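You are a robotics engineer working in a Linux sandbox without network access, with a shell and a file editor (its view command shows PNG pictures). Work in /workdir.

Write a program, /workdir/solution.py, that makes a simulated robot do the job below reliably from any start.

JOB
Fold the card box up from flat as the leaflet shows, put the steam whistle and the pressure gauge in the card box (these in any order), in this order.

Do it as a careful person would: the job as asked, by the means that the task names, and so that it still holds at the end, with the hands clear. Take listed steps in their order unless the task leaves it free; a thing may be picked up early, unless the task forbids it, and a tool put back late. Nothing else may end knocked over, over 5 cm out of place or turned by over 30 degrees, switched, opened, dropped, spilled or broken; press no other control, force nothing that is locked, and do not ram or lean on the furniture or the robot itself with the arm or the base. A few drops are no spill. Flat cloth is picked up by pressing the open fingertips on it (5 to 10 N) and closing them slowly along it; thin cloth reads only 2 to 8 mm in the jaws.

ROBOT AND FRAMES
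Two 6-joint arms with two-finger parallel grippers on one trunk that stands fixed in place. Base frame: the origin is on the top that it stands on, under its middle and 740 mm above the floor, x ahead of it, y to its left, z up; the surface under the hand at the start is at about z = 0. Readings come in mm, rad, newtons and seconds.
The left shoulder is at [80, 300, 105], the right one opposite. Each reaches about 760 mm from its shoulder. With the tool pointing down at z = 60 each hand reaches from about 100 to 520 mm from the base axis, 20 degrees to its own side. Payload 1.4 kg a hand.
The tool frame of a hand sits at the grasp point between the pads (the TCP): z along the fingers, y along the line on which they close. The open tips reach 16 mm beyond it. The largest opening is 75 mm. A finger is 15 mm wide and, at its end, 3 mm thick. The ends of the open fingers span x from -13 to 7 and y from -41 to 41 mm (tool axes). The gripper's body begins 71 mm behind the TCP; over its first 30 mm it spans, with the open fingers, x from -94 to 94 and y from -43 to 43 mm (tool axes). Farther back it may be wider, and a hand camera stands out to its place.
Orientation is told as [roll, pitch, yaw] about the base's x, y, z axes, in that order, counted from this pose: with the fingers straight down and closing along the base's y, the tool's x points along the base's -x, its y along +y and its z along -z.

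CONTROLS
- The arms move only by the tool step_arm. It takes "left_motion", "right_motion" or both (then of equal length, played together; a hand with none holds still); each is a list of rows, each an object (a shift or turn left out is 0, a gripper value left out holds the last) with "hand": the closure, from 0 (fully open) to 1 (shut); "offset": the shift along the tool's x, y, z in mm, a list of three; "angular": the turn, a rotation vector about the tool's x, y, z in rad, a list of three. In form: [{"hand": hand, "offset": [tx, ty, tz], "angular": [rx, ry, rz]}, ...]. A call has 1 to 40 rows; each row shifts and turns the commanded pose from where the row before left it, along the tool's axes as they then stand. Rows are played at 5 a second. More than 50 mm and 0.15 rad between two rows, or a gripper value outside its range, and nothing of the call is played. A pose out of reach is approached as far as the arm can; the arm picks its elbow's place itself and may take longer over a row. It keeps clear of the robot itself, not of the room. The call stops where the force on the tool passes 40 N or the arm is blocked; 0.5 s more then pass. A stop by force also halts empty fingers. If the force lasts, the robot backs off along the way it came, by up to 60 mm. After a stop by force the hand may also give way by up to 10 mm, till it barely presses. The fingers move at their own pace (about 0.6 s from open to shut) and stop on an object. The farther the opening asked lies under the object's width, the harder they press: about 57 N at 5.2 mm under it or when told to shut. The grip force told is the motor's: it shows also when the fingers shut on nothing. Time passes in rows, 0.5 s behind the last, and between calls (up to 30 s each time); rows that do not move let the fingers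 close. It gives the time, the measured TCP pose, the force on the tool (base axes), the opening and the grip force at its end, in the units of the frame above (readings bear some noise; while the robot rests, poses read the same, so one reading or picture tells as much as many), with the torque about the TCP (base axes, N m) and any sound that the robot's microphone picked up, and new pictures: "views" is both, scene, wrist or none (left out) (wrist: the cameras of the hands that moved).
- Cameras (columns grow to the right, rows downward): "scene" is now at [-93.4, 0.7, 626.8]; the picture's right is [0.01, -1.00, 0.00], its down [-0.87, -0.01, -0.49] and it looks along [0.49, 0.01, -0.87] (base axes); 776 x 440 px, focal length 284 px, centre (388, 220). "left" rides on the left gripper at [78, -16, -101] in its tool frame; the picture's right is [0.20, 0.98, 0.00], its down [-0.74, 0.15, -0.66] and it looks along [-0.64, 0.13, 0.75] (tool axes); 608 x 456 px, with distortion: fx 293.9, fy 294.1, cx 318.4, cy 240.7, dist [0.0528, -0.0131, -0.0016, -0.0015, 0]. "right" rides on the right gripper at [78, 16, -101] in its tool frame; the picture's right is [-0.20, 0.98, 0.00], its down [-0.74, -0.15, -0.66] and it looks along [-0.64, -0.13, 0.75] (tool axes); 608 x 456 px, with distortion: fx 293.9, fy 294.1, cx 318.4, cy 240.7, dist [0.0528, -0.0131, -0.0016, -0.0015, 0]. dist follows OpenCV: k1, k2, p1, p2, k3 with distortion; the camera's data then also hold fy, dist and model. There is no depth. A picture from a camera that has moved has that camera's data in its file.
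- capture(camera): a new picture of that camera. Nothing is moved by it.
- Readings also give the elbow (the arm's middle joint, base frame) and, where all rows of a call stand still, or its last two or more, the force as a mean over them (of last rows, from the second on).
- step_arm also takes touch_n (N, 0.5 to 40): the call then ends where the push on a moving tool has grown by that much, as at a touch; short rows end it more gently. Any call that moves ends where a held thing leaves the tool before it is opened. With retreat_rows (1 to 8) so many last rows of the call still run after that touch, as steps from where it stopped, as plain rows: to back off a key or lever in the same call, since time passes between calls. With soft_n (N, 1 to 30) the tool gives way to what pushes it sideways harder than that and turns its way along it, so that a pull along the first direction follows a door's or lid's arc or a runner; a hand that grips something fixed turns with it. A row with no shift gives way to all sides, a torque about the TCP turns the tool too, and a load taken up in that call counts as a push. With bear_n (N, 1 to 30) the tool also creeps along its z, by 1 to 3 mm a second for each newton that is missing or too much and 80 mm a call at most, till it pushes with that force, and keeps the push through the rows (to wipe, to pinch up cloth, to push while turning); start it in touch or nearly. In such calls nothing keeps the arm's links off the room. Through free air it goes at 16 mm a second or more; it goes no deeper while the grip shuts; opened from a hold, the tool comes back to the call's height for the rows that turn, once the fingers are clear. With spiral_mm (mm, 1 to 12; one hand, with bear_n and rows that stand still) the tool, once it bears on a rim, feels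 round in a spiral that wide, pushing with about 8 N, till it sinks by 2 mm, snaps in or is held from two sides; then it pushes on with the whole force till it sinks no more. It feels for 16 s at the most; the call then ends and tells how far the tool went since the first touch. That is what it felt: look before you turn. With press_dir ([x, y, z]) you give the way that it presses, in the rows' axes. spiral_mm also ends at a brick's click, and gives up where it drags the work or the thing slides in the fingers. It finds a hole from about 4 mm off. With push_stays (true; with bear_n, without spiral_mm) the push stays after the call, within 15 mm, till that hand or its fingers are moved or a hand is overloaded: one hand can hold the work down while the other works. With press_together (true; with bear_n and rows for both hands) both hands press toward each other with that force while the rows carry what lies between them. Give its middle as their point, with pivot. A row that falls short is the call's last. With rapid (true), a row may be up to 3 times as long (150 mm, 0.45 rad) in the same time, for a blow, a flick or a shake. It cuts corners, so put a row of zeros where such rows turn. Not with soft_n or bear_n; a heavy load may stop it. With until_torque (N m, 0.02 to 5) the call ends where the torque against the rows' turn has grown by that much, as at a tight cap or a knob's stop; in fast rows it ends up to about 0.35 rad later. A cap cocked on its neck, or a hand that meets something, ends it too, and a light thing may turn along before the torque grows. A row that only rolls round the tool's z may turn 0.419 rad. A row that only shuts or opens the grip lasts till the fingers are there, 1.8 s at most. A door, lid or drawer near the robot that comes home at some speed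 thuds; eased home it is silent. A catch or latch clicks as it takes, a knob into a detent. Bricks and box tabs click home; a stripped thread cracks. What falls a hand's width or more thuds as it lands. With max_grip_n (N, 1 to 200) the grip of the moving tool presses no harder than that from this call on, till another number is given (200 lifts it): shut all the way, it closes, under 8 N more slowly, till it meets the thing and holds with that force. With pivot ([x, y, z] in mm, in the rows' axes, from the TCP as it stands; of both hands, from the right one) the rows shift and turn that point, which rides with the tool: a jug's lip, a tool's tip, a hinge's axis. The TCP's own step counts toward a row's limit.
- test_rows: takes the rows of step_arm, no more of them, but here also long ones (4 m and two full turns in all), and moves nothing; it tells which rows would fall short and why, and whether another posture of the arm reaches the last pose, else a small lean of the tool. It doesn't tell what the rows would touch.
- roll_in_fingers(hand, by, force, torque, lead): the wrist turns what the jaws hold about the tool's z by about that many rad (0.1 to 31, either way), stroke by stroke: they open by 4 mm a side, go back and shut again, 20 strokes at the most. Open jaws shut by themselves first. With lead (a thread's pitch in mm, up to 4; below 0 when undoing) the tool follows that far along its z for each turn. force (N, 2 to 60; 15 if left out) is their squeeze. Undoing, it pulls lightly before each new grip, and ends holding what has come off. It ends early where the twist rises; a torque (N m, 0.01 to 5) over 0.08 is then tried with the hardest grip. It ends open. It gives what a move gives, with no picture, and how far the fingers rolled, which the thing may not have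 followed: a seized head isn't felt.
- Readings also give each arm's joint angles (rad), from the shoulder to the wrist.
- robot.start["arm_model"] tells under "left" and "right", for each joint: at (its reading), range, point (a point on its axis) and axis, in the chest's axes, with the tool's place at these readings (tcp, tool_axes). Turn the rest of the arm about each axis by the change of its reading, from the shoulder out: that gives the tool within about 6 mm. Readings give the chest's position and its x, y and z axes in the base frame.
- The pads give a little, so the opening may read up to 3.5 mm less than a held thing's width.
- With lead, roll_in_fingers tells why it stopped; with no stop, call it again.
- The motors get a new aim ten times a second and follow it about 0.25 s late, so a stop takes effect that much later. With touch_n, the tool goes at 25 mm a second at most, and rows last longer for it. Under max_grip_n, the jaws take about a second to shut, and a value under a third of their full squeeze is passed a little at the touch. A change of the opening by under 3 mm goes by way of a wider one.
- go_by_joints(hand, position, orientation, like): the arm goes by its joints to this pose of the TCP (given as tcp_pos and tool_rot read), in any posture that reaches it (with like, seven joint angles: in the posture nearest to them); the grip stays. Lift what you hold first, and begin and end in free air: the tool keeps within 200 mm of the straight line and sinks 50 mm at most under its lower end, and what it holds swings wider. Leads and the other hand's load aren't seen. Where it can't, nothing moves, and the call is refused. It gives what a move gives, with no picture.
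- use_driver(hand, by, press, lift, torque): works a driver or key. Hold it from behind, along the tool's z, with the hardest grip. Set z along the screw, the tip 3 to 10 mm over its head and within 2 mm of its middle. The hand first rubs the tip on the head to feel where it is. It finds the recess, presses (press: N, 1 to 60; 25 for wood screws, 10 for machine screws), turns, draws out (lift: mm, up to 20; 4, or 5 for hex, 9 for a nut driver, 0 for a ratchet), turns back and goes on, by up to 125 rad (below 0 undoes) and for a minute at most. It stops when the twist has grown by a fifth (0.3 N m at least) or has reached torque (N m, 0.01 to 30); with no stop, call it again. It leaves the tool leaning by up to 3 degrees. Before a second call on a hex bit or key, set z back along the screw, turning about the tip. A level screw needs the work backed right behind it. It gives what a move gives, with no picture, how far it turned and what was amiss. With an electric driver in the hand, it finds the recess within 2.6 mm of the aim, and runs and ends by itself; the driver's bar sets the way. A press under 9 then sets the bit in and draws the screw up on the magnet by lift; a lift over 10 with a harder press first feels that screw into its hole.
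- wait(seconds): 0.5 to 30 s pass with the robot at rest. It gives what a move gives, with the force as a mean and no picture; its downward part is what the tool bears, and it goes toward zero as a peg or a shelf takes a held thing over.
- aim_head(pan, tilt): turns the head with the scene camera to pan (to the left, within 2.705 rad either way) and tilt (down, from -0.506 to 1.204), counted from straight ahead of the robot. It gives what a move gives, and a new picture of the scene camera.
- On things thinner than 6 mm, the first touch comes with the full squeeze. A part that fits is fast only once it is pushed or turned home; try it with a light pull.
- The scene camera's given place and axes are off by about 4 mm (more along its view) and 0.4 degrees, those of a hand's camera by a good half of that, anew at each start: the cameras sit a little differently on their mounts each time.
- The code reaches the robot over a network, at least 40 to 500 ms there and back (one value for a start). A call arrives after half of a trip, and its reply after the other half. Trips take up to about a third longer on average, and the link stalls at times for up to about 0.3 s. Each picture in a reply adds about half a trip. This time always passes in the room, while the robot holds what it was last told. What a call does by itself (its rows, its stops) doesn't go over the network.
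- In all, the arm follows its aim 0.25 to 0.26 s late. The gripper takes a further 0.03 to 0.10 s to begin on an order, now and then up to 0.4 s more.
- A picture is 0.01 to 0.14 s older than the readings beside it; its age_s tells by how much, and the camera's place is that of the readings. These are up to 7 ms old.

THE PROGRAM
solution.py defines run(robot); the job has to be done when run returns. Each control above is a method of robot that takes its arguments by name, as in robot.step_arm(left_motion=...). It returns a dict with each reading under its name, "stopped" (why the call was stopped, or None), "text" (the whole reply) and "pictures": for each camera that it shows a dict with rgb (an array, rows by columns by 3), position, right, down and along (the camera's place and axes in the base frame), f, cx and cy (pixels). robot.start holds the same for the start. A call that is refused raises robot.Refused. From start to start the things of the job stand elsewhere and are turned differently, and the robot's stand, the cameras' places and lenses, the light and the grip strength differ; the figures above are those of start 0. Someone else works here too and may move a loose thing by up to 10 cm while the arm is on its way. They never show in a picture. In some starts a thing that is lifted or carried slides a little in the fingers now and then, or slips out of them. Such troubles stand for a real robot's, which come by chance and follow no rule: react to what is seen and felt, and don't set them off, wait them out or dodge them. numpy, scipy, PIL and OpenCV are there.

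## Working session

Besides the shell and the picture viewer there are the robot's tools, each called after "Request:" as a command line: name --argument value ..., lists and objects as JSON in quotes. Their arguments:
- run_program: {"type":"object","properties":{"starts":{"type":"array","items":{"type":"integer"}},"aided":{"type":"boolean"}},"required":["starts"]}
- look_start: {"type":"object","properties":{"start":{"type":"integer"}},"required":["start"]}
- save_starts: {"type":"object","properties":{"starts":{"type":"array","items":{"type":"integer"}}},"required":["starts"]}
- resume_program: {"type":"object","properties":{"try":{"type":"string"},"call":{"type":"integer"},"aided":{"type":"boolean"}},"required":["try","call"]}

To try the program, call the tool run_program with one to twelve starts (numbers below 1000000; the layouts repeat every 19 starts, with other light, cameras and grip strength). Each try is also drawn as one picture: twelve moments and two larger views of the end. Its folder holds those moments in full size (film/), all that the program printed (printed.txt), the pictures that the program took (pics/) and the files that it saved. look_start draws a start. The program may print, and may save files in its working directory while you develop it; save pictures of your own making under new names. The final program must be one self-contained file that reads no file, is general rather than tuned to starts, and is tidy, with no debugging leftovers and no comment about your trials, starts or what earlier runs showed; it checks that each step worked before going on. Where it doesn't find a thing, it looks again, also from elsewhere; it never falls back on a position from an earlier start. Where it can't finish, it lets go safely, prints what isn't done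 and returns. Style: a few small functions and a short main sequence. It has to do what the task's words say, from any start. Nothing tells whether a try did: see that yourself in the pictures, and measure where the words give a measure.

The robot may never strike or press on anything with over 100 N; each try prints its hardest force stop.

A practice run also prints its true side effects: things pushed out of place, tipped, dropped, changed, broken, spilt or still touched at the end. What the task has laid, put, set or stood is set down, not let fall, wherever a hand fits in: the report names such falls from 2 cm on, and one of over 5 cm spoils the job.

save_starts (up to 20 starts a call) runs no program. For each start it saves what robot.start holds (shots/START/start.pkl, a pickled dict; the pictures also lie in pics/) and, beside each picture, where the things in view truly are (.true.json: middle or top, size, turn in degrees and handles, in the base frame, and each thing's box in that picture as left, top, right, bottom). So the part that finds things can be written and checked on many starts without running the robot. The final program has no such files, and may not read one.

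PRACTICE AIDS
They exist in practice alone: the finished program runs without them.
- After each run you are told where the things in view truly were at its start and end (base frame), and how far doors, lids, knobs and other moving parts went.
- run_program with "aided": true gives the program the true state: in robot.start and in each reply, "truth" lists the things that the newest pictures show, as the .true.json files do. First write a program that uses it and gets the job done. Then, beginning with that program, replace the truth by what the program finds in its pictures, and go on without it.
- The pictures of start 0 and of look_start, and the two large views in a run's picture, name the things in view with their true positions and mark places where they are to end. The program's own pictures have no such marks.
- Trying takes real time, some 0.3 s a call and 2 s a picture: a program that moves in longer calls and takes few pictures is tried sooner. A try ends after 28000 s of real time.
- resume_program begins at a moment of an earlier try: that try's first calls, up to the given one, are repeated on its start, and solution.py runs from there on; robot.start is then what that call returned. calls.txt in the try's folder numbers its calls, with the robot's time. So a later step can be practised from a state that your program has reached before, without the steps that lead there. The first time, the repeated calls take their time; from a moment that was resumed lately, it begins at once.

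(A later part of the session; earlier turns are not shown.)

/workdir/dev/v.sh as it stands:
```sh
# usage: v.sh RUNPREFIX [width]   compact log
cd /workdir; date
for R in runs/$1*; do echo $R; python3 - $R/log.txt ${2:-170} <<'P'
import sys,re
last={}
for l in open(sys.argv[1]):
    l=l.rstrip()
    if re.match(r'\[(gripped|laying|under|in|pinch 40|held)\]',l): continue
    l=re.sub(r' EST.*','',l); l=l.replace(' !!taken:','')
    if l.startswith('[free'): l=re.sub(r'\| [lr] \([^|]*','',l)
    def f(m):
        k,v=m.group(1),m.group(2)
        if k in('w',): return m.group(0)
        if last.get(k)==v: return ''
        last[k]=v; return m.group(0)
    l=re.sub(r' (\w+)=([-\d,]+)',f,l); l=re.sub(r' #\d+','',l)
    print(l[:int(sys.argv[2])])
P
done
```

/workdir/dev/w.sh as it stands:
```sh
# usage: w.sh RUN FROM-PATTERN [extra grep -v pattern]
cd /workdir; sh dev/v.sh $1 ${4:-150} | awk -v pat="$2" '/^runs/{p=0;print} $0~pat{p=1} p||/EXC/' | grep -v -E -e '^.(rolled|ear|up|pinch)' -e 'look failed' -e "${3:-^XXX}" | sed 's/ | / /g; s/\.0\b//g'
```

```bash
cd /workdir; sh dev/w.sh 038 'MARK walls' '^.press 0.25' | head -170
```

```text
runs/038_start0
MARK walls 158
[lay 125] 220s r (31,-74,28) e(-12,-6,-5) F(7,-0,5) w=0 F=138 efl=-6 efr=-6 box=255,-4,2,-90,0
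[lay 145] 221s r (30,-73,25) e(-3,-5,-0) F(4,1,12) w=0 F=143 efl=-19 efr=-19
[lay 18] 223s r (27,-72,21) e(-2,-4,2) F(-0,0,18) w=0 F=150 efl=-38 efr=-38
[lay 25] 225s r (24,-72,14) e(-5,-4,-5) F(1,0,21) w=0 F=161 efl=-78 efr=-78
[lay 32] 227s r (23,-75,10) e(-6,-7,-9) F(1,0,26) w=0 efl=-79 efr=-79
[free lay] 231s F=94 efl=-42 efr=-42 box=254,-5,2,-90,0
[lay 125] 239s r (-10,-63,31) e(34,5,-3) F(-2,-1,-0) w=0 |
[lay 145] 240s r (-14,-65,13) e(19,3,-12) F(-0,0,0) w=0 |
[lay 18] 242s r (-24,-72,2) e(5,-4,-17) F(1,1,7) w=0 |
[lay 25] 244s r (-24,-73,2) e(5,-5,-18) F(-1,1,16) w=0 |
[lay 32] 246s r (-24,-73,2) e(5,-5,-18) F(-1,0,22) w=0 |
[free lay] 250s N=67
[swept] 256s r (-62,-111,17) e(-5,-9,-4) F(-0,-3,0) w=50 N=79 enr=74
[swept] 259s r (-61,-67,19) e(-2,-5,-1) F(-0,-1,0) w=46 N=72 enr=142
[free ear] 264s N=64 enr=85
[swept] 272s r (70,-131,26) e(21,-29,8) F(2,-10,6) w=50 F=104 efr=24 or=-5 tr=4 box=254,-5,3,-90,1
[swept] 274s r (61,-129,27) e(10,-67,9) F(3,-16,9) w=46 F=113 efr=25 ol=2 or=-10 tr=7 box=254,-4,5,-90,2
[free ear] 280s F=94 efr=5 box=245,-6,2,-95,0
[swept] 302s l (-60,112,18) e(-1,10,-4) F(-0,2,-1) w=50 N=83 enl=67 enr=80
[swept] 304s l (-61,68,19) e(0,6,-2) F(0,1,0) w=46 N=72 enl=138
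[free ear] 310s enl=84
[swept] 318s l (73,129,24) e(24,27,6) F(3,8,3) w=50 F=104 efl=20 ol=-3 tl=2 box=245,-6,3,-95,1
[swept] 320s l (73,120,25) e(22,58,7) F(3,15,6) w=45 efr=4 ol=-4 tl=3
[free ear] 326s F=94 efl=5 enr=79 efr=3 box=234,0,2,-90,0
MARK ears 223
[free] 354s F=93 enr=78 ir=10 box=234,5,2,-90,0
[raised] 373s r (-12,-50,78) e(-4,-1,-2) F(1,0,1) w=36 F=84 efr=4 ir=16
[free] 376s |
[(-38, 62)] 382s r (-11,-78,40) e(-3,-3,-4) F(-1,-0,-0) w=54 N=64 enr=84
[(-36, 28)] 386s r (-10,-84,14) e(-2,-8,-10) F(-2,-1,0) w=39 N=63 enr=85
[(-17, 16)] 388s r (-9,-88,10) e(-1,-2,-5) F(-0,-1,-0) w=19 enr=89
[shut] 391s r (-9,-96,10) e(-1,-6,-4) F(-0,-2,1) w=1 l (-7,55,2) e(-2,5,-1) F(1,1,20) w=0 N=64 enr=91
[open] 394s r (-9,-94,12) e(-1,-4,-2) F(-0,-1,-1) w=26 N=63 enr=85
[free] 397s |
[(-38, 62)] 404s r (-11,-78,40) e(-3,-3,-4) F(-0,-0,-0) w=54 |
[(-36, 28)] 408s r (-10,-84,15) e(-2,-8,-9) F(-1,-1,-2) w=39 N=62
[(-17, 16)] 410s r (-9,-88,11) e(-1,-3,-5) F(-0,-0,0) w=19 enr=89
[shut] 413s r (-9,-95,10) e(-1,-6,-4) F(2,-1,1) w=1 l (-8,55,2) e(-2,5,-1) F(0,1,20) w=0 enr=91
[lean -12] 416s r (-8,-87,10) e(0,3,-6) F(-2,-3,4) w=2 N=64 enr=105 !!the right forearm lean:
[lean 0] 418s r (-7,-95,9) e(1,-5,-5) F(1,0,6) w=1 enr=92
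[lean 12] 420s r (-8,-103,5) e(-0,-13,-7) F(2,0,9) w=1 N=66 enr=78
[lean 0] 422s r (-6,-95,6) e(2,-6,-8) F(-1,-2,3) w=1 N=67 enr=92
[open] 425s r (-9,-96,9) e(-1,-6,-5) F(0,1,-1) w=26 enr=85
[free] 429s |
[press 0.5] 450s l (-4,93,34) e(-2,-3,-10) F(1,1,0) w=47 N=73 enl=99 efl=4 box=230,4,2,-89,0
[press 0.75] 453s l (-5,78,29) e(-2,-4,-12) F(0,2,1) w=36 N=78 enl=115
[press 1] 455s l (-5,66,20) e(-5,-2,-17) F(-1,1,-1) w=38 N=74 enl=116 box=227,4,2,-88,0
[pressed] 457s l (-8,56,2) e(-3,-10,-18) F(0,0,6) w=38 N=71 enl=84 box=226,4,2,-87,0
[leant] 459s l (-9,63,3) e(-4,-3,-16) F(1,-2,3) w=38 box=225,7,2,-87,0
[free done] 468s |
runs/038_start10
MARK walls 150
[free ear] 211s enr=83
[free ear] 228s efr=79
[free ear] 257s enl=81
[free ear] 274s F=64 efl=82
MARK ears 191
[free] 299s F=63 efl=81 ir=7 box=250,-15,2,83,0
[free] 318s F=67 ir=13 box=257,-15,2,80,0
EXC Trouble('a pose was out of reach') [('run', 1043), ('main', 1160), ('raise_end', 950), ('go', 584), ('move', 578), ('play', 612)] hold_down(c, -si
runs/038_start9
MARK walls 126
[lay 125] 188s r (28,-71,29) e(-16,-3,-5) F(5,0,4) w=0 F=137 efl=-5 efr=-5 box=245,-6,2,-91,0
[lay 145] 190s r (25,-71,25) e(-8,-3,0) F(2,2,12) w=0 F=144 efl=-20 efr=-20
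[lay 25] 192s r (18,-73,11) e(-11,-5,-8) F(1,1,20) w=0 F=161 efl=-77 efr=-77
[free lay] 196s F=82 efl=-39 efr=-37 box=246,-6,2,-90,0
[lay 125] 204s r (-32,-70,30) e(12,-2,-3) F(-5,0,4) w=0 N=137 enl=-4 enr=-4
[lay 145] 206s r (-28,-70,24) e(4,-2,-1) F(-5,0,11) w=0 N=145 enl=-23 enr=-23
[lay 25] 208s r (-26,-72,11) e(3,-4,-8) F(0,2,21) w=0 N=161 enl=-78 enr=-78
[free lay] 212s N=82 enl=-39 efl=-38 enr=-36 box=244,-6,2,-91,0
EXC Trouble('a pose was out of reach') [('run', 1043), ('main', 1153), ('pinch_ear', 1101), ('go', 584), ('move', 578), ('play', 612)] for wall in (NE
```

```bash
cd /workdir && wc -l src/*.py dev/*.py && cat src/a_geom.py src/b_arm.py src/c_card.py
```

```text
    81 src/a_geom.py
   116 src/b_arm.py
   102 src/c_card.py
   190 src/d_world.py
   172 src/e_move.py
   321 src/f_fold.py
    64 dev/base.py
    87 dev/dbg.py
    29 dev/dry.py
    17 dev/e1.py
    45 dev/e10.py
    24 dev/e11.py
     4 dev/e12.py
     5 dev/e13.py
     5 dev/e14.py
     6 dev/e15.py
     9 dev/e16.py
     3 dev/e17.py
    17 dev/e18.py
    73 dev/e19.py
    18 dev/e2.py
    11 dev/e20.py
    43 dev/e21.py
   102 dev/e22.py
    11 dev/e3.py
    18 dev/e4.py
    26 dev/e5.py
    21 dev/e6.py
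    17 dev/e7.py
    34 dev/e8.py
    41 dev/e9.py
    56 dev/fit0.py
    26 dev/kin.py
    17 dev/lib.py
    10 dev/mont.py
    30 dev/viz.py
  1851 total
import contextlib
import re

import cv2
import numpy as np
from scipy.spatial.transform import Rotation

# Lengths are in mm and forces in N. Angles are in rad, except fold angles and
# hand attitudes, which are in degrees.
LEFT, RIGHT = 1, -1
NAME = {LEFT: "left", RIGHT: "right"}
UP = np.array([0.0, 0.0, 1.0])
TOOL_DOWN = np.diag([-1.0, 1.0, -1.0])


class Trouble(Exception):
    """A step that could not be brought to its end."""


def vec(*values):
    return np.array(values, float)


def turn(vector):
    return cv2.Rodrigues(np.asarray(vector, float))[0]


def turn_vector(matrix):
    return Rotation.from_matrix(matrix).as_rotvec()


def attitude(yaw, pitch=0.0, roll=0.0):
    """Tool axes: yaw is where the fingers' sloping side points, pitch leans the tips that way."""
    return Rotation.from_euler("xyz", [roll, -pitch, yaw], degrees=True).as_matrix() @ TOOL_DOWN


def heading_of(tool):
    return np.degrees(np.arctan2(-tool[1, 0], -tool[0, 0]))


def wrap(angle, period=2 * np.pi):
    return (angle + period / 2) % period - period / 2


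class Camera:
    """A picture and the place that it was taken from."""

    def __init__(self, picture, position=None, axes=None):
        self.picture = picture
        self.rgb = picture["rgb"]
        self.position = np.array(picture["position"], float) if position is None else position
        self.axes = np.array([picture[k] for k in ("right", "down", "along")], float) if axes is None else axes
        self.focal = vec(picture["f"], picture.get("fy", picture["f"]))
        self.centre = vec(picture["cx"], picture["cy"])
        self.dist = np.array(picture.get("dist", [0] * 5), float)

    def project(self, points):
        local = (np.asarray(points, float) - self.position) @ self.axes.T
        depth = np.maximum(local[..., 2], 1.0)
        x, y = local[..., 0] / depth, local[..., 1] / depth
        k1, k2, p1, p2 = self.dist[:4]
        r2 = np.minimum(x * x + y * y, 2.5)
        gain = 1 + k1 * r2 + k2 * r2 * r2
        bent = np.stack([x * gain + 2 * p1 * x * y + p2 * (r2 + 2 * x * x),
                         y * gain + 2 * p2 * x * y + p1 * (r2 + 2 * y * y)], -1)
        return np.where(local[..., 2:] > 5, np.clip(bent, -9, 9) * self.focal + self.centre, -1e4)

    def rays(self, pixels):
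        ideal = (np.asarray(pixels, float).reshape(-1, 1, 2) - self.centre) / self.focal
        ideal = cv2.undistortPoints(ideal, np.eye(3), self.dist).reshape(-1, 2)
        return np.c_[ideal, np.ones(len(ideal))] @ self.axes

    def on_plane(self, pixels, height):
        rays = self.rays(pixels)
        return self.position + rays * ((height - self.position[2]) / np.minimum(rays[:, 2:], -1e-3))

    def inside(self, pixels, margin=4):
        size = np.array(self.rgb.shape[1::-1])
        return ((pixels > margin) & (pixels < size - 1 - margin)).all(-1)


# ---------------------------------------------------------------- arms

JOINTS = [0, 1, 3, 4, 5, 6]
STIFFNESS = vec(80, 80, 80, 10, 10, 10) * 1000      # N mm per rad
FRICTION_LAG = np.radians([0.25, 0.58, 0.54, 0.33, 0.48, 0.43])
OPENING = 75.0
TIP = vec(0, 0, 16)                                 # middle of the fingertips' end, tool axes


class Arm:
    """Kinematics of one arm, with what it reads and what it was last told."""

    def __init__(self, start, side):
        self.side, self.name = side, NAME[side]
        model = start["arm_model"][self.name]
        chest, origin = np.array(start["chest axes"]).T, np.array(start["chest position"])
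        self.home = np.array(model["at"])[JOINTS]
        self.range = np.array(model["range"])[JOINTS]
        self.points = np.array(model["point"])[JOINTS] @ chest.T + origin
        axes = np.array(model["axis"])[JOINTS] @ chest.T
        self.axes = axes / np.linalg.norm(axes, axis=1, keepdims=True)
        self.tcp = chest @ model["tcp"] + origin
        self.tool = Rotation.from_matrix(chest @ np.array(model["tool_axes"]).T).as_matrix()
        self.joints, self.aim, self.meant = self.home.copy(), self.home.copy(), self.home.copy()
        self.lag, self.trim = np.zeros(6), np.zeros(6)
        self.width, self.gap, self.force = OPENING, OPENING, np.zeros(3)
        self.load = np.zeros((2, 3))
        self.mount, self.adrift = None, False

    def chain(self, joints):
        """TCP, tool axes, and a point and the axis of every joint."""
        rotation, shift, points, axes = np.eye(3), np.zeros(3), [], []
        for point, axis, angle in zip(self.points, self.axes, joints - self.home):
            points.append(rotation @ point + shift)
            axes.append(rotation @ axis)
            step = turn(axis * angle)
            shift = shift + rotation @ (point - step @ point)
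            rotation = rotation @ step
        return rotation @ self.tcp + shift, rotation @ self.tool, np.array(points), np.array(axes)

    def tip(self, joints):
        tcp, tool = self.chain(joints)[:2]
        return tcp + tool @ TIP, tool

    def solve(self, tip, tool, joints, limits):
        """Joint angles for a pose of the fingertips, and the miss. At a joint's limit the tool's attitude yields."""
        for _ in range(30):
            tcp, now, points, axes = self.chain(joints)
            here = tcp + now @ TIP
            error = np.r_[tip - here, turn_vector(tool @ now.T)]
            jacobian, free = np.r_[np.cross(axes, here - points).T, axes.T], np.ones(6, bool)
            for weight in (vec(1, 1, 1, 100, 100, 100), vec(1, 1, 1, 30, 30, 30)):
                scaled = jacobian * free * weight[:, None]
                step = np.linalg.solve(scaled.T @ scaled + 9 * np.eye(6), scaled.T @ (error * weight))
                free &= np.where(step > 0, joints < limits[:, 1], joints > limits[:, 0])
                if free.all():
                    break
            if np.abs(step).max() < 2e-4:
                break
            joints = np.clip(joints + step * min(1, 0.4 / np.abs(step).max()), *limits.T)
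        return joints, np.linalg.norm(error * vec(1, 1, 1, 30, 30, 30))

    def give(self, joints, force, torque=(0, 0, 0)):
        """How far the soft joints must be led for the fingertips to push with a force."""
        tcp, tool, points, axes = self.chain(joints)
        return (np.cross(axes, tcp + tool @ TIP - points) @ force + axes @ torque) / STIFFNESS

    def read(self, reply):
        self.joints = np.array(reply[self.name + "_joint angles"])[JOINTS]
        self.width = reply[self.name + "_width"]
        self.force = np.array(reply[self.name + "_force"])

    def lead(self, joints, force, torque):
        """The aim that brings the joints, against their friction and softness, to these angles under this load."""
        step = joints - self.meant
        self.lag = np.clip(self.lag + 3 * step, -FRICTION_LAG, FRICTION_LAG)
        self.trim = self.trim * np.exp(-np.abs(step).max() / 0.3)
        self.meant, self.load = joints, np.array([force, torque])
        return np.clip(joints + self.lag + self.trim + self.give(joints, force, torque), *(self.range + (0.02, -0.02)).T)

    def let_be(self):
        """After a call that was cut short, take the aim from the readings."""
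        self.meant, self.aim, self.adrift = self.joints.copy(), self.joints.copy(), True
        self.lag, self.trim, self.load = np.zeros(6), np.zeros(6), np.zeros((2, 3))

    def rows_needed(self, aim):
        (p0, r0), (p1, r1) = self.chain(self.aim)[:2], self.chain(aim)[:2]
        return 1 + int(max(np.linalg.norm(p1 - p0) / 45, np.linalg.norm(turn_vector(r0.T @ r1)) / 0.14))

    def row_to(self, aim, gap):
        (p0, r0), (p1, r1) = self.chain(self.aim)[:2], self.chain(aim)[:2]
        self.aim, self.gap = aim, gap
        return {"offset": (r0.T @ (p1 - p0)).tolist(), "angular": turn_vector(r0.T @ r1).tolist(),
                "hand": float(np.clip(1 - gap / OPENING, 0, 1))}


def finger_rims(width):
    """Points along the long edges of both fingers, in tool axes."""
    sections = np.array([(-72, -94, 27), (-42, -52, 17), (-20, -32, 8), (14, -4, 3)])
    return np.array([(x, side * (width / 2 + y), z) for z in np.arange(14, -72, -2) for side in (1, -1)
                     for x in (7, np.interp(z, *sections.T[:2])) for y in (0, np.interp(z, *sections.T[::2]))])


def hand_hulls(width):
    """Convex pieces of a hand in tool axes, the two fingers' first."""
    hulls = []
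    for sections in ([(14, -4, 3), (-20, -32, 8)], [(-20, -32, 8), (-42, -52, 17), (-72, -94, 27)]):
        for side in (1, -1):
            hulls.append([(x, side * (width / 2 + y), z) for z, back, thick in sections
                          for x in (7, back) for y in (0, thick)])
    hulls.append([(x, y, z) for x in (8, -96) for y in (-50, 50) for z in (-70, -106)])
    hulls.append([(x, y, z) for x in (-12, -78) for y in (-32, 32) for z in (-106, -225)])
    hulls.append([(x, y, z) for x in (0, 108) for y in (-30, 30) for z in (-96, -132)])
    return [np.array(hull, float) for hull in hulls]


# ---------------------------------------------------------------- the blank
# The box's own frame: origin under the floor's middle, x across, y along, z up.

THICK = 3.0
HALF_WIDTH, HALF_LENGTH = 61.5, 93.2
WALL_EDGE, EAR_CREASE, TOP_CREASE, INNER_CREASE, INNER_EDGE = 109.5, 90.0, 141.3, 148.0, 194.3
NEAR, FAR = -1, 1
WALLS = [("wall", s) for s in (NEAR, FAR)]
EARS = [("ear", s, t) for t in (LEFT, RIGHT) for s in (NEAR, FAR)]
ENDS = [(part, t) for t in (LEFT, RIGHT) for part in ("outer", "top", "inner")]
HINGES = WALLS + EARS + ENDS
PANELS = ["floor"] + HINGES


def describe(panel):
    """A panel's parent, a point and the axis of its crease, its outline and its cut edges, all laid flat."""
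    if panel == "floor":
        outline = [(s * HALF_WIDTH, t * HALF_LENGTH) for s, t in ((1, 1), (-1, 1), (-1, -1), (1, -1))]
        slot = [(19.5, 84.5), (19.5, 89.1), (45.2, 89.1), (45.2, 84.5), (19.5, 84.5)]
        cuts = [(vec(*slot[::s * t][i]) * (s, t), vec(*slot[::s * t][i + 1]) * (s, t))
                for s in (1, -1) for t in (1, -1) for i in range(4)]
        return None, None, None, np.array(outline), cuts
    kind, s, t = panel[0], panel[1], panel[-1]
    if kind == "wall":
        parent, mirror, cut = "floor", (s, 1), [1]
        outline = [(HALF_WIDTH, -EAR_CREASE), (WALL_EDGE, -EAR_CREASE), (WALL_EDGE, EAR_CREASE), (HALF_WIDTH, EAR_CREASE)]
    elif kind == "ear":
        parent, mirror, cut = ("wall", s), (s, t), [1, 2, 3, 5]
        outline = [(64.9, EAR_CREASE), (107.5, EAR_CREASE), (105.4, 122.4), (91.6, 147.5), (68, 147.5), (64.9, 143.5)]
    else:
        parent, mirror, cut, y0, y1, x0, x1 = {
            "outer": ("floor", (1, t), [1, 3], HALF_LENGTH, TOP_CREASE, 63, 63),
            "top": (("outer", t), (1, t), [], TOP_CREASE, INNER_CREASE, 59.1, 58.7),
            "inner": (("top", t), (1, t), [1, 2, 3], INNER_CREASE, INNER_EDGE, 58.7, 55.9)}[kind]
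        outline = [(-x0, y0), (x0, y0), (x1, y1), (-x1, y1)]
    cuts = [(outline[i], outline[(i + 1) % len(outline)]) for i in cut]
    if kind == "inner":
        tab = INNER_EDGE + 3.1
        cuts[1:2] = [((a, y), (b, y)) for a, b, y in ((55.9, 46, INNER_EDGE), (41, 24, tab), (18, -18, INNER_EDGE),
                                                     (-24, -41, tab), (-46, -55.9, INNER_EDGE))]
    cuts = [(vec(*a) * mirror, vec(*b) * mirror)[::mirror[0] * mirror[1]] for a, b in cuts]
    outline = (np.array(outline, float) * mirror)[::mirror[0] * mirror[1]]
    if kind == "wall":
        return parent, vec(s * HALF_WIDTH, 0, THICK / 2), vec(0, -s, 0), outline, cuts
    return parent, vec(0, np.abs(outline[:, 1]).min() * t, THICK / 2), vec(t, 0, 0), outline, cuts


SHAPE = {panel: describe(panel) for panel in PANELS}


def edge_samples(spacing=4.0):
    """Points along all cut edges: their panel's number, place, and the edge's direction."""
    samples = []
    for number, panel in enumerate(PANELS):
        for a, b in SHAPE[panel][4]:
            length = np.linalg.norm(b - a)
            count = max(1, int(length / spacing))
            samples += [(number, *(a + (b - a) * (i + 0.5) / count), *((b - a) / length)) for i in range(count)]
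    samples = np.array(samples)
    return samples[:, 0].astype(int), samples[:, 1:3], samples[:, 3:5]


EDGE_PANEL, EDGE_POINT, EDGE_ALONG = edge_samples()


def carried_by(panel):
    return [] if panel == "floor" else [panel] + carried_by(SHAPE[panel][0])


CARRIES = np.array([[hinge in carried_by(panel) for hinge in HINGES] for panel in PANELS])


def panel_frames(folds, rotation=np.eye(3), origin=np.zeros(3)):
    """For every panel the turn and shift that take it from the flat blank to its place."""
    frames = {"floor": (rotation, origin)}
    for panel in HINGES:
        parent, point, axis = SHAPE[panel][:3]
        bend, (rotation, origin) = turn(axis * np.radians(folds.get(panel, 0))), frames[parent]
        frames[panel] = rotation @ bend, origin + rotation @ (point - bend @ point)
    return frames


def within(outline, points, margin=0.0):
    along = np.roll(outline, -1, 0) - outline
    along /= np.linalg.norm(along, axis=1, keepdims=True)
    offset = points[..., None, :2] - outline
    return (along[:, 0] * offset[..., 1] - along[:, 1] * offset[..., 0] > -margin).all(-1)


def hidden(frames, eye, points, owners):
    """Which points lie behind another panel, seen from the eye."""
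    covered = np.zeros(len(points), bool)
    for number, panel in enumerate(PANELS):
        rotation, origin = frames[panel]
        start = (eye - origin) @ rotation - UP * THICK / 2
        end = (points - origin) @ rotation - UP * THICK / 2
        crosses = (end[:, 2] * np.sign(start[2]) < -1) & (owners != number)
        share = start[2] / np.where(crosses, start[2] - end[:, 2], 1)
        covered |= crosses & within(SHAPE[panel][3], start + (end - start) * share[:, None], 2)
    return covered
```

```bash
cd /workdir && cat src/d_world.py
```

```text
# ---------------------------------------------------------------- seeing the box

BOX, FOLDS, HEAD = slice(0, 3), slice(3, 15), slice(27, 33)
SLACK = {LEFT: slice(15, 21), RIGHT: slice(21, 27)}


def card_coloured(rgb):
    red, green, blue = np.moveaxis(np.asarray(rgb, np.float32), -1, 0)
    return (red - green > 0.06 * red) & (green > blue) & (red > 45)


def find_edges(image, pixels, normals, reach):
    """For every pixel, how far along its normal the card's face ends, and whether it does."""
    steps = np.arange(-reach.max() - 3, reach.max() + 3.01, 0.5)
    line = pixels[:, None] + steps[:, None] * normals[:, None]
    side = normals[:, None, ::-1] * (1, -1)
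    colours = sum(cv2.remap(image, (line + k * side).astype(np.float32), None, cv2.INTER_LINEAR,
                            borderMode=cv2.BORDER_REPLICATE) for k in (-1, 0, 1)) / 3
    red, steps = colours[..., 0], steps[6:-6]
    drop = (red[:, 4:-8] - red[:, 8:-4]) / (red[:, 4:-8] + 20) * card_coloured(colours[:, :-12])
    score = (np.minimum(drop, 0.5) * np.exp(-0.5 * (steps / reach[:, None]) ** 2) + 0.2 * drop)
    best, rows = np.argmax(score * (np.abs(steps) <= reach[:, None]), 1), np.arange(len(pixels))
    slope = np.pad(red[:, 5:-7] - red[:, 7:-5], ((0, 0), (1, 1)), constant_values=-1e3)
    for _ in range(3):
        best = best + np.argmax([slope[rows, best + k] for k in range(3)], 0) - 1
    before, peak, after = (slope[rows, best + k] for k in range(3))
    shift = np.clip(0.25 * (before - after) / np.minimum(before - 2 * peak + after, -1e-6), -0.25, 0.25)
    return steps[best] + shift, drop[rows, best] > 0.13


class World:
    """A Kalman estimate of the box's place, its folds, and what the arms and the head misread."""

    def __init__(self, arms):
        self.arms = arms
        self.state = np.zeros(33)
        self.cover = np.diag(np.r_[30, 30, 0.2, [0.01] * 12, [np.radians(3)] * 12, [3] * 3, [0.006] * 3] ** 2)

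    def doubt(self, part, spread):
        index = np.arange(len(self.state))[part]
        self.cover[index, index] += np.square(spread)

    def fold(self, hinge):
        return self.state[FOLDS][HINGES.index(hinge)]

    def expect(self, hinge, angle, spread):
        index = FOLDS.start + HINGES.index(hinge)
        self.state[index] = angle
        self.cover[index, :] = self.cover[:, index] = 0
        self.cover[index, index] = spread ** 2

    def frame(self, state=None):
        x, y, yaw = (self.state if state is None else state)[BOX]
        return turn(UP * yaw), vec(x, y, 0)

    def panels(self, state=None):
        state = self.state if state is None else state
        return panel_frames(dict(zip(HINGES, state[FOLDS])), *self.frame(state))

    def true_joints(self, arm, state=None):
        return arm.joints + (self.state if state is None else state)[SLACK[arm.side]]

    def camera(self, picture, arm, state=None):
        state = self.state if state is None else state
        if arm is None:
            given, error = Camera(picture), state[HEAD]
            return Camera(picture, given.position + error[:3] @ given.axes, given.axes @ turn(error[3:] @ given.axes).T)
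        tcp, tool = arm.chain(self.true_joints(arm, state))[:2]
        return Camera(picture, tcp + tool @ arm.mount[0], arm.mount[1] @ tool.T)

    def robot_mask(self, camera, viewer):
        mask = np.zeros(camera.rgb.shape[:2], np.uint8)
        for arm in self.arms.values():
            tcp, tool, points, _ = arm.chain(self.true_joints(arm))
            hulls = [hull @ tool.T + tcp for hull in hand_hulls(arm.width)]
            if arm is viewer:
                hulls = hulls[:4]
            else:
                cube = 30 * np.r_[np.eye(3), -np.eye(3)] * 1.4
                hulls += [np.r_[a + cube, b + cube] for a, b in zip(points[:4], points[1:5])]
            layer = np.zeros_like(mask)
            for hull in hulls:
                pixels = camera.project(hull)
                if (pixels > -9999).all():
                    cv2.fillConvexPoly(layer, cv2.convexHull(pixels.astype(np.int32)), 1)
            mask |= cv2.dilate(layer, np.ones((9, 9), np.uint8))
        return mask

    def edges_in_view(self, camera, arm, state):
        """The cut edges that a camera should see: pixels, normals, and how they shift with the state."""
        frames = self.panels(state)
        rotation = np.array([frames[p][0] for p in PANELS])[EDGE_PANEL]
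        origin = np.array([frames[p][1] for p in PANELS])[EDGE_PANEL]
        place = np.einsum("nij,nj->ni", rotation[..., :2], EDGE_POINT) + origin
        sight = camera.position - place
        facing = (sight * rotation[..., 2]).sum(1) / np.linalg.norm(sight, axis=1)
        place += rotation[..., 2] * THICK * (facing > 0)[:, None]
        pixels = camera.project(place)
        keep = np.flatnonzero(camera.inside(pixels) & (np.abs(facing) > 0.1))
        keep = keep[~hidden(frames, camera.position, place[keep], EDGE_PANEL[keep])]
        place, pixels, rotation = place[keep], pixels[keep], rotation[keep]
        shift = np.stack([camera.project(place + 0.1 * axis) - pixels for axis in np.eye(3)], -1) / 0.1
        along = np.einsum("nai,nij,nj->na", shift, rotation[..., :2], EDGE_ALONG[keep])
        out = np.einsum("nai,nij,nj->na", shift, rotation[..., :2], EDGE_ALONG[keep, ::-1] * (1, -1))
        normals = along[:, ::-1] * (1, -1) / np.maximum(np.linalg.norm(along, axis=1, keepdims=True), 1e-9)
        normals *= np.sign((normals * out).sum(1))[:, None]
        gain = np.einsum("na,nai->ni", normals, shift)

        def about(points, axes):
            return np.einsum("ni,nki->nk", gain, np.cross(axes, place[:, None] - points))

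        jacobian = np.zeros((len(keep), len(state)))
        jacobian[:, BOX] = np.c_[gain[:, :2], about(frames["floor"][1][None], UP[None])]
        creases = np.array([(frames[h][0] @ SHAPE[h][1] + frames[h][1], frames[h][0] @ SHAPE[h][2]) for h in HINGES])
        jacobian[:, FOLDS] = np.radians(about(creases[:, 0], creases[:, 1])) * CARRIES[EDGE_PANEL[keep]]
        if arm is None:
            jacobian[:, HEAD] = -np.c_[gain @ camera.axes.T, about(camera.position[None], camera.axes)]
        else:
            jacobian[:, SLACK[arm.side]] = -about(*arm.chain(self.true_joints(arm, state))[2:])
        return pixels, normals, jacobian, EDGE_PANEL[keep]

    def fit(self, views, state=None):
        """Fit the state to the card's edges in (picture, arm) views; give it, its covariance and the matches."""
        images = [cv2.GaussianBlur(picture["rgb"].astype(np.float32), (0, 0), 0.7) for picture, _ in views]
        masks = [self.robot_mask(self.camera(picture, arm), arm) for picture, arm in views]
        state = (self.state if state is None else state).copy()
        prior = np.linalg.inv(self.cover)
        for limit in (40, 28, 18, 12, 8, 5, 3, 2.5, 2.5):
            found = []
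            for (picture, arm), image, mask in zip(views, images, masks):
                camera = self.camera(picture, arm, state)
                pixels, normals, jacobian, owners = self.edges_in_view(camera, arm, state)
                if not len(pixels):
                    continue
                reach = np.clip(2.5 * np.sqrt(((jacobian @ self.cover) * jacobian).sum(1)), 2.5, limit)
                offset, good = find_edges(image, pixels, normals, reach)
                at = np.clip(pixels + normals * offset[:, None], 0, np.array(mask.shape[::-1]) - 1)
                good &= camera.inside(at) & (mask[at[:, 1].astype(int), at[:, 0].astype(int)] == 0)
                free = mask[pixels[:, 1].astype(int), pixels[:, 0].astype(int)] == 0
                found.append((offset, jacobian, good, reach / 4, owners, free))
            if not found:
                return self.state, self.cover, np.zeros(len(PANELS)), np.zeros(len(PANELS))
            offset, jacobian, good, scale, owners, free = (np.concatenate(part) for part in zip(*found))
            step = np.zeros(len(state))
            for _ in range(6):
                weight = good / (scale ** 2 + (offset - jacobian @ step) ** 2) / 3
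                information = prior + (jacobian.T * weight) @ jacobian
                step = np.linalg.solve(information, jacobian.T @ (weight * offset) + prior @ (self.state - state))
            state += step
        matched = good & (np.abs(offset - jacobian @ step) < 1.3)
        return (state, np.linalg.inv(information), np.bincount(owners[matched & free], minlength=len(PANELS)),
                np.bincount(owners[free], minlength=len(PANELS)))


def finger_apex(camera, guess):
    """The pixel of a fingertip's end near a guess, or None."""
    x, y = np.round(guess).astype(int)
    patch = cv2.resize(camera.rgb[y - 20:y + 30, x - 22:x + 23].astype(np.float32), None, fx=4, fy=4,
                       interpolation=cv2.INTER_CUBIC).max(-1)
    patch = cv2.GaussianBlur(patch, (0, 0), 2)
    finger, ground = np.percentile(patch[-60:], 25), np.percentile(patch[:40], 30)
    if ground - finger < 12:
        return None
    _, labels = cv2.connectedComponents((patch < finger + 0.5 * (ground - finger)).astype(np.uint8))
    rows, columns = np.nonzero(labels == np.bincount(labels[-1], minlength=2)[1:].argmax() + 1)
    if not len(rows) or rows.min() < 8:
        return None
    end = rows < rows.min() + 8
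    return vec(x - 22, y - 20) + (vec(columns[end].mean(), rows.min()) + 0.5) / 4 - 0.5


def measure_mount(arm, picture):
    """Where the hand's camera sits on the tool, put right by the open fingertips that it sees."""
    tcp, tool = arm.chain(arm.joints)[:2]
    given = Camera(picture)
    camera = Camera(picture, (given.position - tcp) @ tool, given.axes @ tool)
    arm.mount = camera.position, camera.axes
    ends = np.array([(7, side * (arm.width / 2 + 1.3), 14) for side in (-1, 1)])
    seen = [finger_apex(camera, pixel) for pixel in camera.project(ends)]
    if any(pixel is None for pixel in seen):
        return False
    jacobian = np.stack([(camera.project(ends - axis) - camera.project(ends)).ravel() for axis in np.eye(3)], 1)
    error = (np.array(seen) - camera.project(ends)).ravel()
    shift = np.linalg.solve(jacobian.T @ jacobian + 0.1 * np.eye(3), jacobian.T @ error)
    if np.abs(error - jacobian @ shift).max() > 2 or np.linalg.norm(shift) > 9:
        return False
    arm.mount = camera.position + shift, camera.axes
    return True
```

```bash
cd /workdir && cat src/e_move.py
```

```text
# ---------------------------------------------------------------- moving

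class Pose:
    """Where the fingertips go, how the hand is turned, its opening, and the force that it applies."""

    def __init__(self, tip, tool, gap=0.0, force=(0, 0, 0), torque=(0, 0, 0)):
        self.tip, self.tool, self.gap, self.force, self.torque = vec(*tip), tool, gap, vec(*force), vec(*torque)

    def moved(self, shift=(0, 0, 0), **changes):
        return Pose(**{**vars(self), "tip": self.tip + shift, **changes})

    def within(self, rotation, origin):
        return Pose(origin + rotation @ self.tip, rotation @ self.tool, self.gap,
                    rotation @ self.force, rotation @ self.torque)

    def toward(self, other, share):
        def between(name):
            return getattr(self, name) * (1 - share) + getattr(other, name) * share

        return Pose(between("tip"), self.tool @ turn(share * turn_vector(self.tool.T @ other.tool)),
                    other.gap, between("force"), between("torque"))


class Cell:
    """The robot, moved in true poses: what the arms misread, their friction and their softness are allowed for."""

    def __init__(self, robot):
        self.robot = robot
        self.arms = {side: Arm(robot.start, side) for side in NAME}
        self.world = World(self.arms)
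        self.reply = robot.start
        for arm in self.arms.values():
            arm.read(robot.start)
            measure_mount(arm, robot.start["pictures"][arm.name])

    def take(self, reply):
        self.reply = reply
        for arm in self.arms.values():
            before = arm.joints
            arm.read(reply)
            moved = np.abs(arm.joints - before)
            self.world.doubt(SLACK[arm.side], np.minimum(moved, np.radians(0.2)) + 0.025 * moved)

    def slack(self, side):
        return self.world.state[SLACK[side]]

    def meant(self, side):
        arm = self.arms[side]
        return Pose(*arm.tip(arm.meant + self.slack(side)), arm.gap, *arm.load)

    def actual(self, side):
        arm = self.arms[side]
        return Pose(*arm.tip(arm.joints + self.slack(side)), arm.width, *arm.load)

    def at_box(self, pose):
        return pose.within(*self.world.frame())

    def to_box(self, pose):
        rotation, origin = self.world.frame()
        return pose.within(rotation.T, -rotation.T @ origin)

    def reach(self, side, poses, joints=None):
        """The joint readings along poses, and the worst miss."""
        arm, slack = self.arms[side], self.slack(side)
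        limits = arm.range + slack[:, None] + (0.04, -0.04)
        path, worst = [arm.meant if joints is None else joints], 0.0
        for pose in poses:
            joints, miss = arm.solve(pose.tip, pose.tool, path[-1] + slack, limits)
            path.append(joints - slack)
            worst = max(worst, miss)
        return path[1:], worst

    def move(self, paths, step=25.0, rest=1, loosely=False, **options):
        """Lead one or both hands through their poses (base frame), by about step mm a row."""
        paths = {side: [self.meant(side)] + (path if isinstance(path, list) else [path]) for side, path in paths.items()}
        poses = {side: [] for side in paths}
        for leg in range(1, max(len(path) for path in paths.values()) + rest):
            legs = {side: (path[min(leg - 1, len(path) - 1)], path[min(leg, len(path) - 1)]) for side, path in paths.items()}
            count = max(max(np.linalg.norm(b.tip - a.tip) / step, np.linalg.norm(b.force - a.force) / 4,
                            np.linalg.norm(turn_vector(a.tool.T @ b.tool)) / min(0.12, step / 100), 1)
                        for a, b in legs.values())
            count = int(np.ceil(count - 1e-6))
            for side, (a, b) in legs.items():
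                poses[side] += [a.toward(b, (i + 1) / count) for i in range(count)]
        reached = {side: self.reach(side, poses[side]) for side in paths}
        for side, (_, miss) in reached.items():
            if miss > 6 and not loosely:
                raise Trouble(f"a pose is out of the {NAME[side]} arm's reach")
        self.play({side: [(self.arms[side].lead(joints, pose.force, pose.torque), pose.gap)
                                 for joints, pose in zip(reached[side][0], poses[side])] for side in paths},
                  loosely, **options)

    def go(self, side, poses, **options):
        """Lead one hand through poses given in the box's frame."""
        self.move({side: [self.at_box(pose) for pose in (poses if isinstance(poses, list) else [poses])]}, **options)

    def play(self, aims, loosely, restarts=8, **options):
        """Send (joint aim, opening) lists as rows. Card that springs in the fingers ends a call, and the rest is sent anew."""
        rows, steps = {side: [] for side in aims}, []
        for step, both in enumerate(zip(*aims.values())):
            count = max(self.arms[side].rows_needed(aim) for side, (aim, _) in zip(aims, both))
            steps += [step] * count
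            for side, (aim, gap) in zip(aims, both):
                arm = self.arms[side]
                rows[side] += [arm.row_to(part, gap) for part in np.linspace(arm.aim, aim, count + 1)[1:]]
        for first in range(0, len(steps), 40):
            motions = {NAME[side] + "_motion": some[first:first + 40] for side, some in rows.items()}
            self.take(self.robot.step_arm(**motions, views="none", **options))
            why = self.reply["stopped"] or ("a pose was out of reach" if any("out of reach" in key for key in self.reply) else "")
            sprung = re.search(r"row (\d+).*held thing", why)
            if sprung and restarts:
                note(self, why[:40], *aims)
                aims = {side: aims.get(side, [(arm.aim, arm.gap)] * (steps[-1] + 1))[steps[first + int(sprung[1]) - 1]:]
                        for side, arm in self.arms.items()}
                for arm in self.arms.values():
                    arm.aim, arm.adrift = arm.joints.copy(), True
                return self.play(aims, loosely, restarts - 1, **options)
            if why:
                for arm in self.arms.values():
                    arm.let_be()
                if loosely:
                    return
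                raise Trouble(why)

    def anchor(self, side):
        """In free air, make the robot's commanded pose the arm's aim again."""
        arm = self.arms[side]
        tcp, tool = arm.chain(arm.aim)[:2]
        with contextlib.suppress(self.robot.Refused):
            self.take(self.robot.go_by_joints(
                hand=arm.name, position=tcp.tolist(), like=np.insert(arm.aim, 2, 0).tolist(),
                orientation=Rotation.from_matrix(tool @ TOOL_DOWN).as_euler("xyz").tolist()))
            arm.adrift = False

    def withdraw(self, side, height=80.0):
        """Let go and draw the hand up and out of the work."""
        arm, here = self.arms[side], self.actual(side)
        if here.tip[2] < height - 15:
            opened = arm.width > 1
            upright = Pose(here.tip + UP, attitude(heading_of(here.tool), 10) if opened else here.tool, arm.width + 3 * opened)
            loose = upright.moved(gap=min(OPENING, arm.width + 20 * opened))
            self.move({side: [upright, loose, loose.moved((height - here.tip[2]) * UP)]}, step=15, loosely=True, max_grip_n=200)
        if arm.adrift:
            self.anchor(side)

    def settle(self, side, tolerance=0.8, tries=3):
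        """Work off what friction has left of a move through free air."""
        arm = self.arms[side]
        for _ in range(tries):
            if np.linalg.norm(arm.tip(arm.meant)[0] - arm.tip(arm.joints)[0]) < tolerance:
                break
            error = (arm.meant - arm.joints) * (np.abs(arm.meant - arm.joints) > 0.0012)
            onward = error * arm.lag > 0
            lag = np.where(error == 0, arm.lag, np.sign(error) * FRICTION_LAG)
            arm.trim = arm.trim + error * np.where(onward & (lag == arm.lag), 1, 0.5)
            arm.lag = lag
            self.move({side: self.meant(side)}, rest=1)

    def picture(self, side=None):
        name = NAME.get(side, "scene")
        return self.robot.capture(camera=name)["pictures"][name], self.arms.get(side)

    def look(self, *sides):
        """Bring the estimate up to date from the named hands' cameras (None: the head's)."""
        views = [self.picture(side) for side in sides]
        state, cover, matched, expected = self.world.fit(views)
        if matched.sum() >= 25 and matched.sum() > 0.5 * expected.sum():
            self.world.state, self.world.cover = state, cover
            return True
        return False
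```

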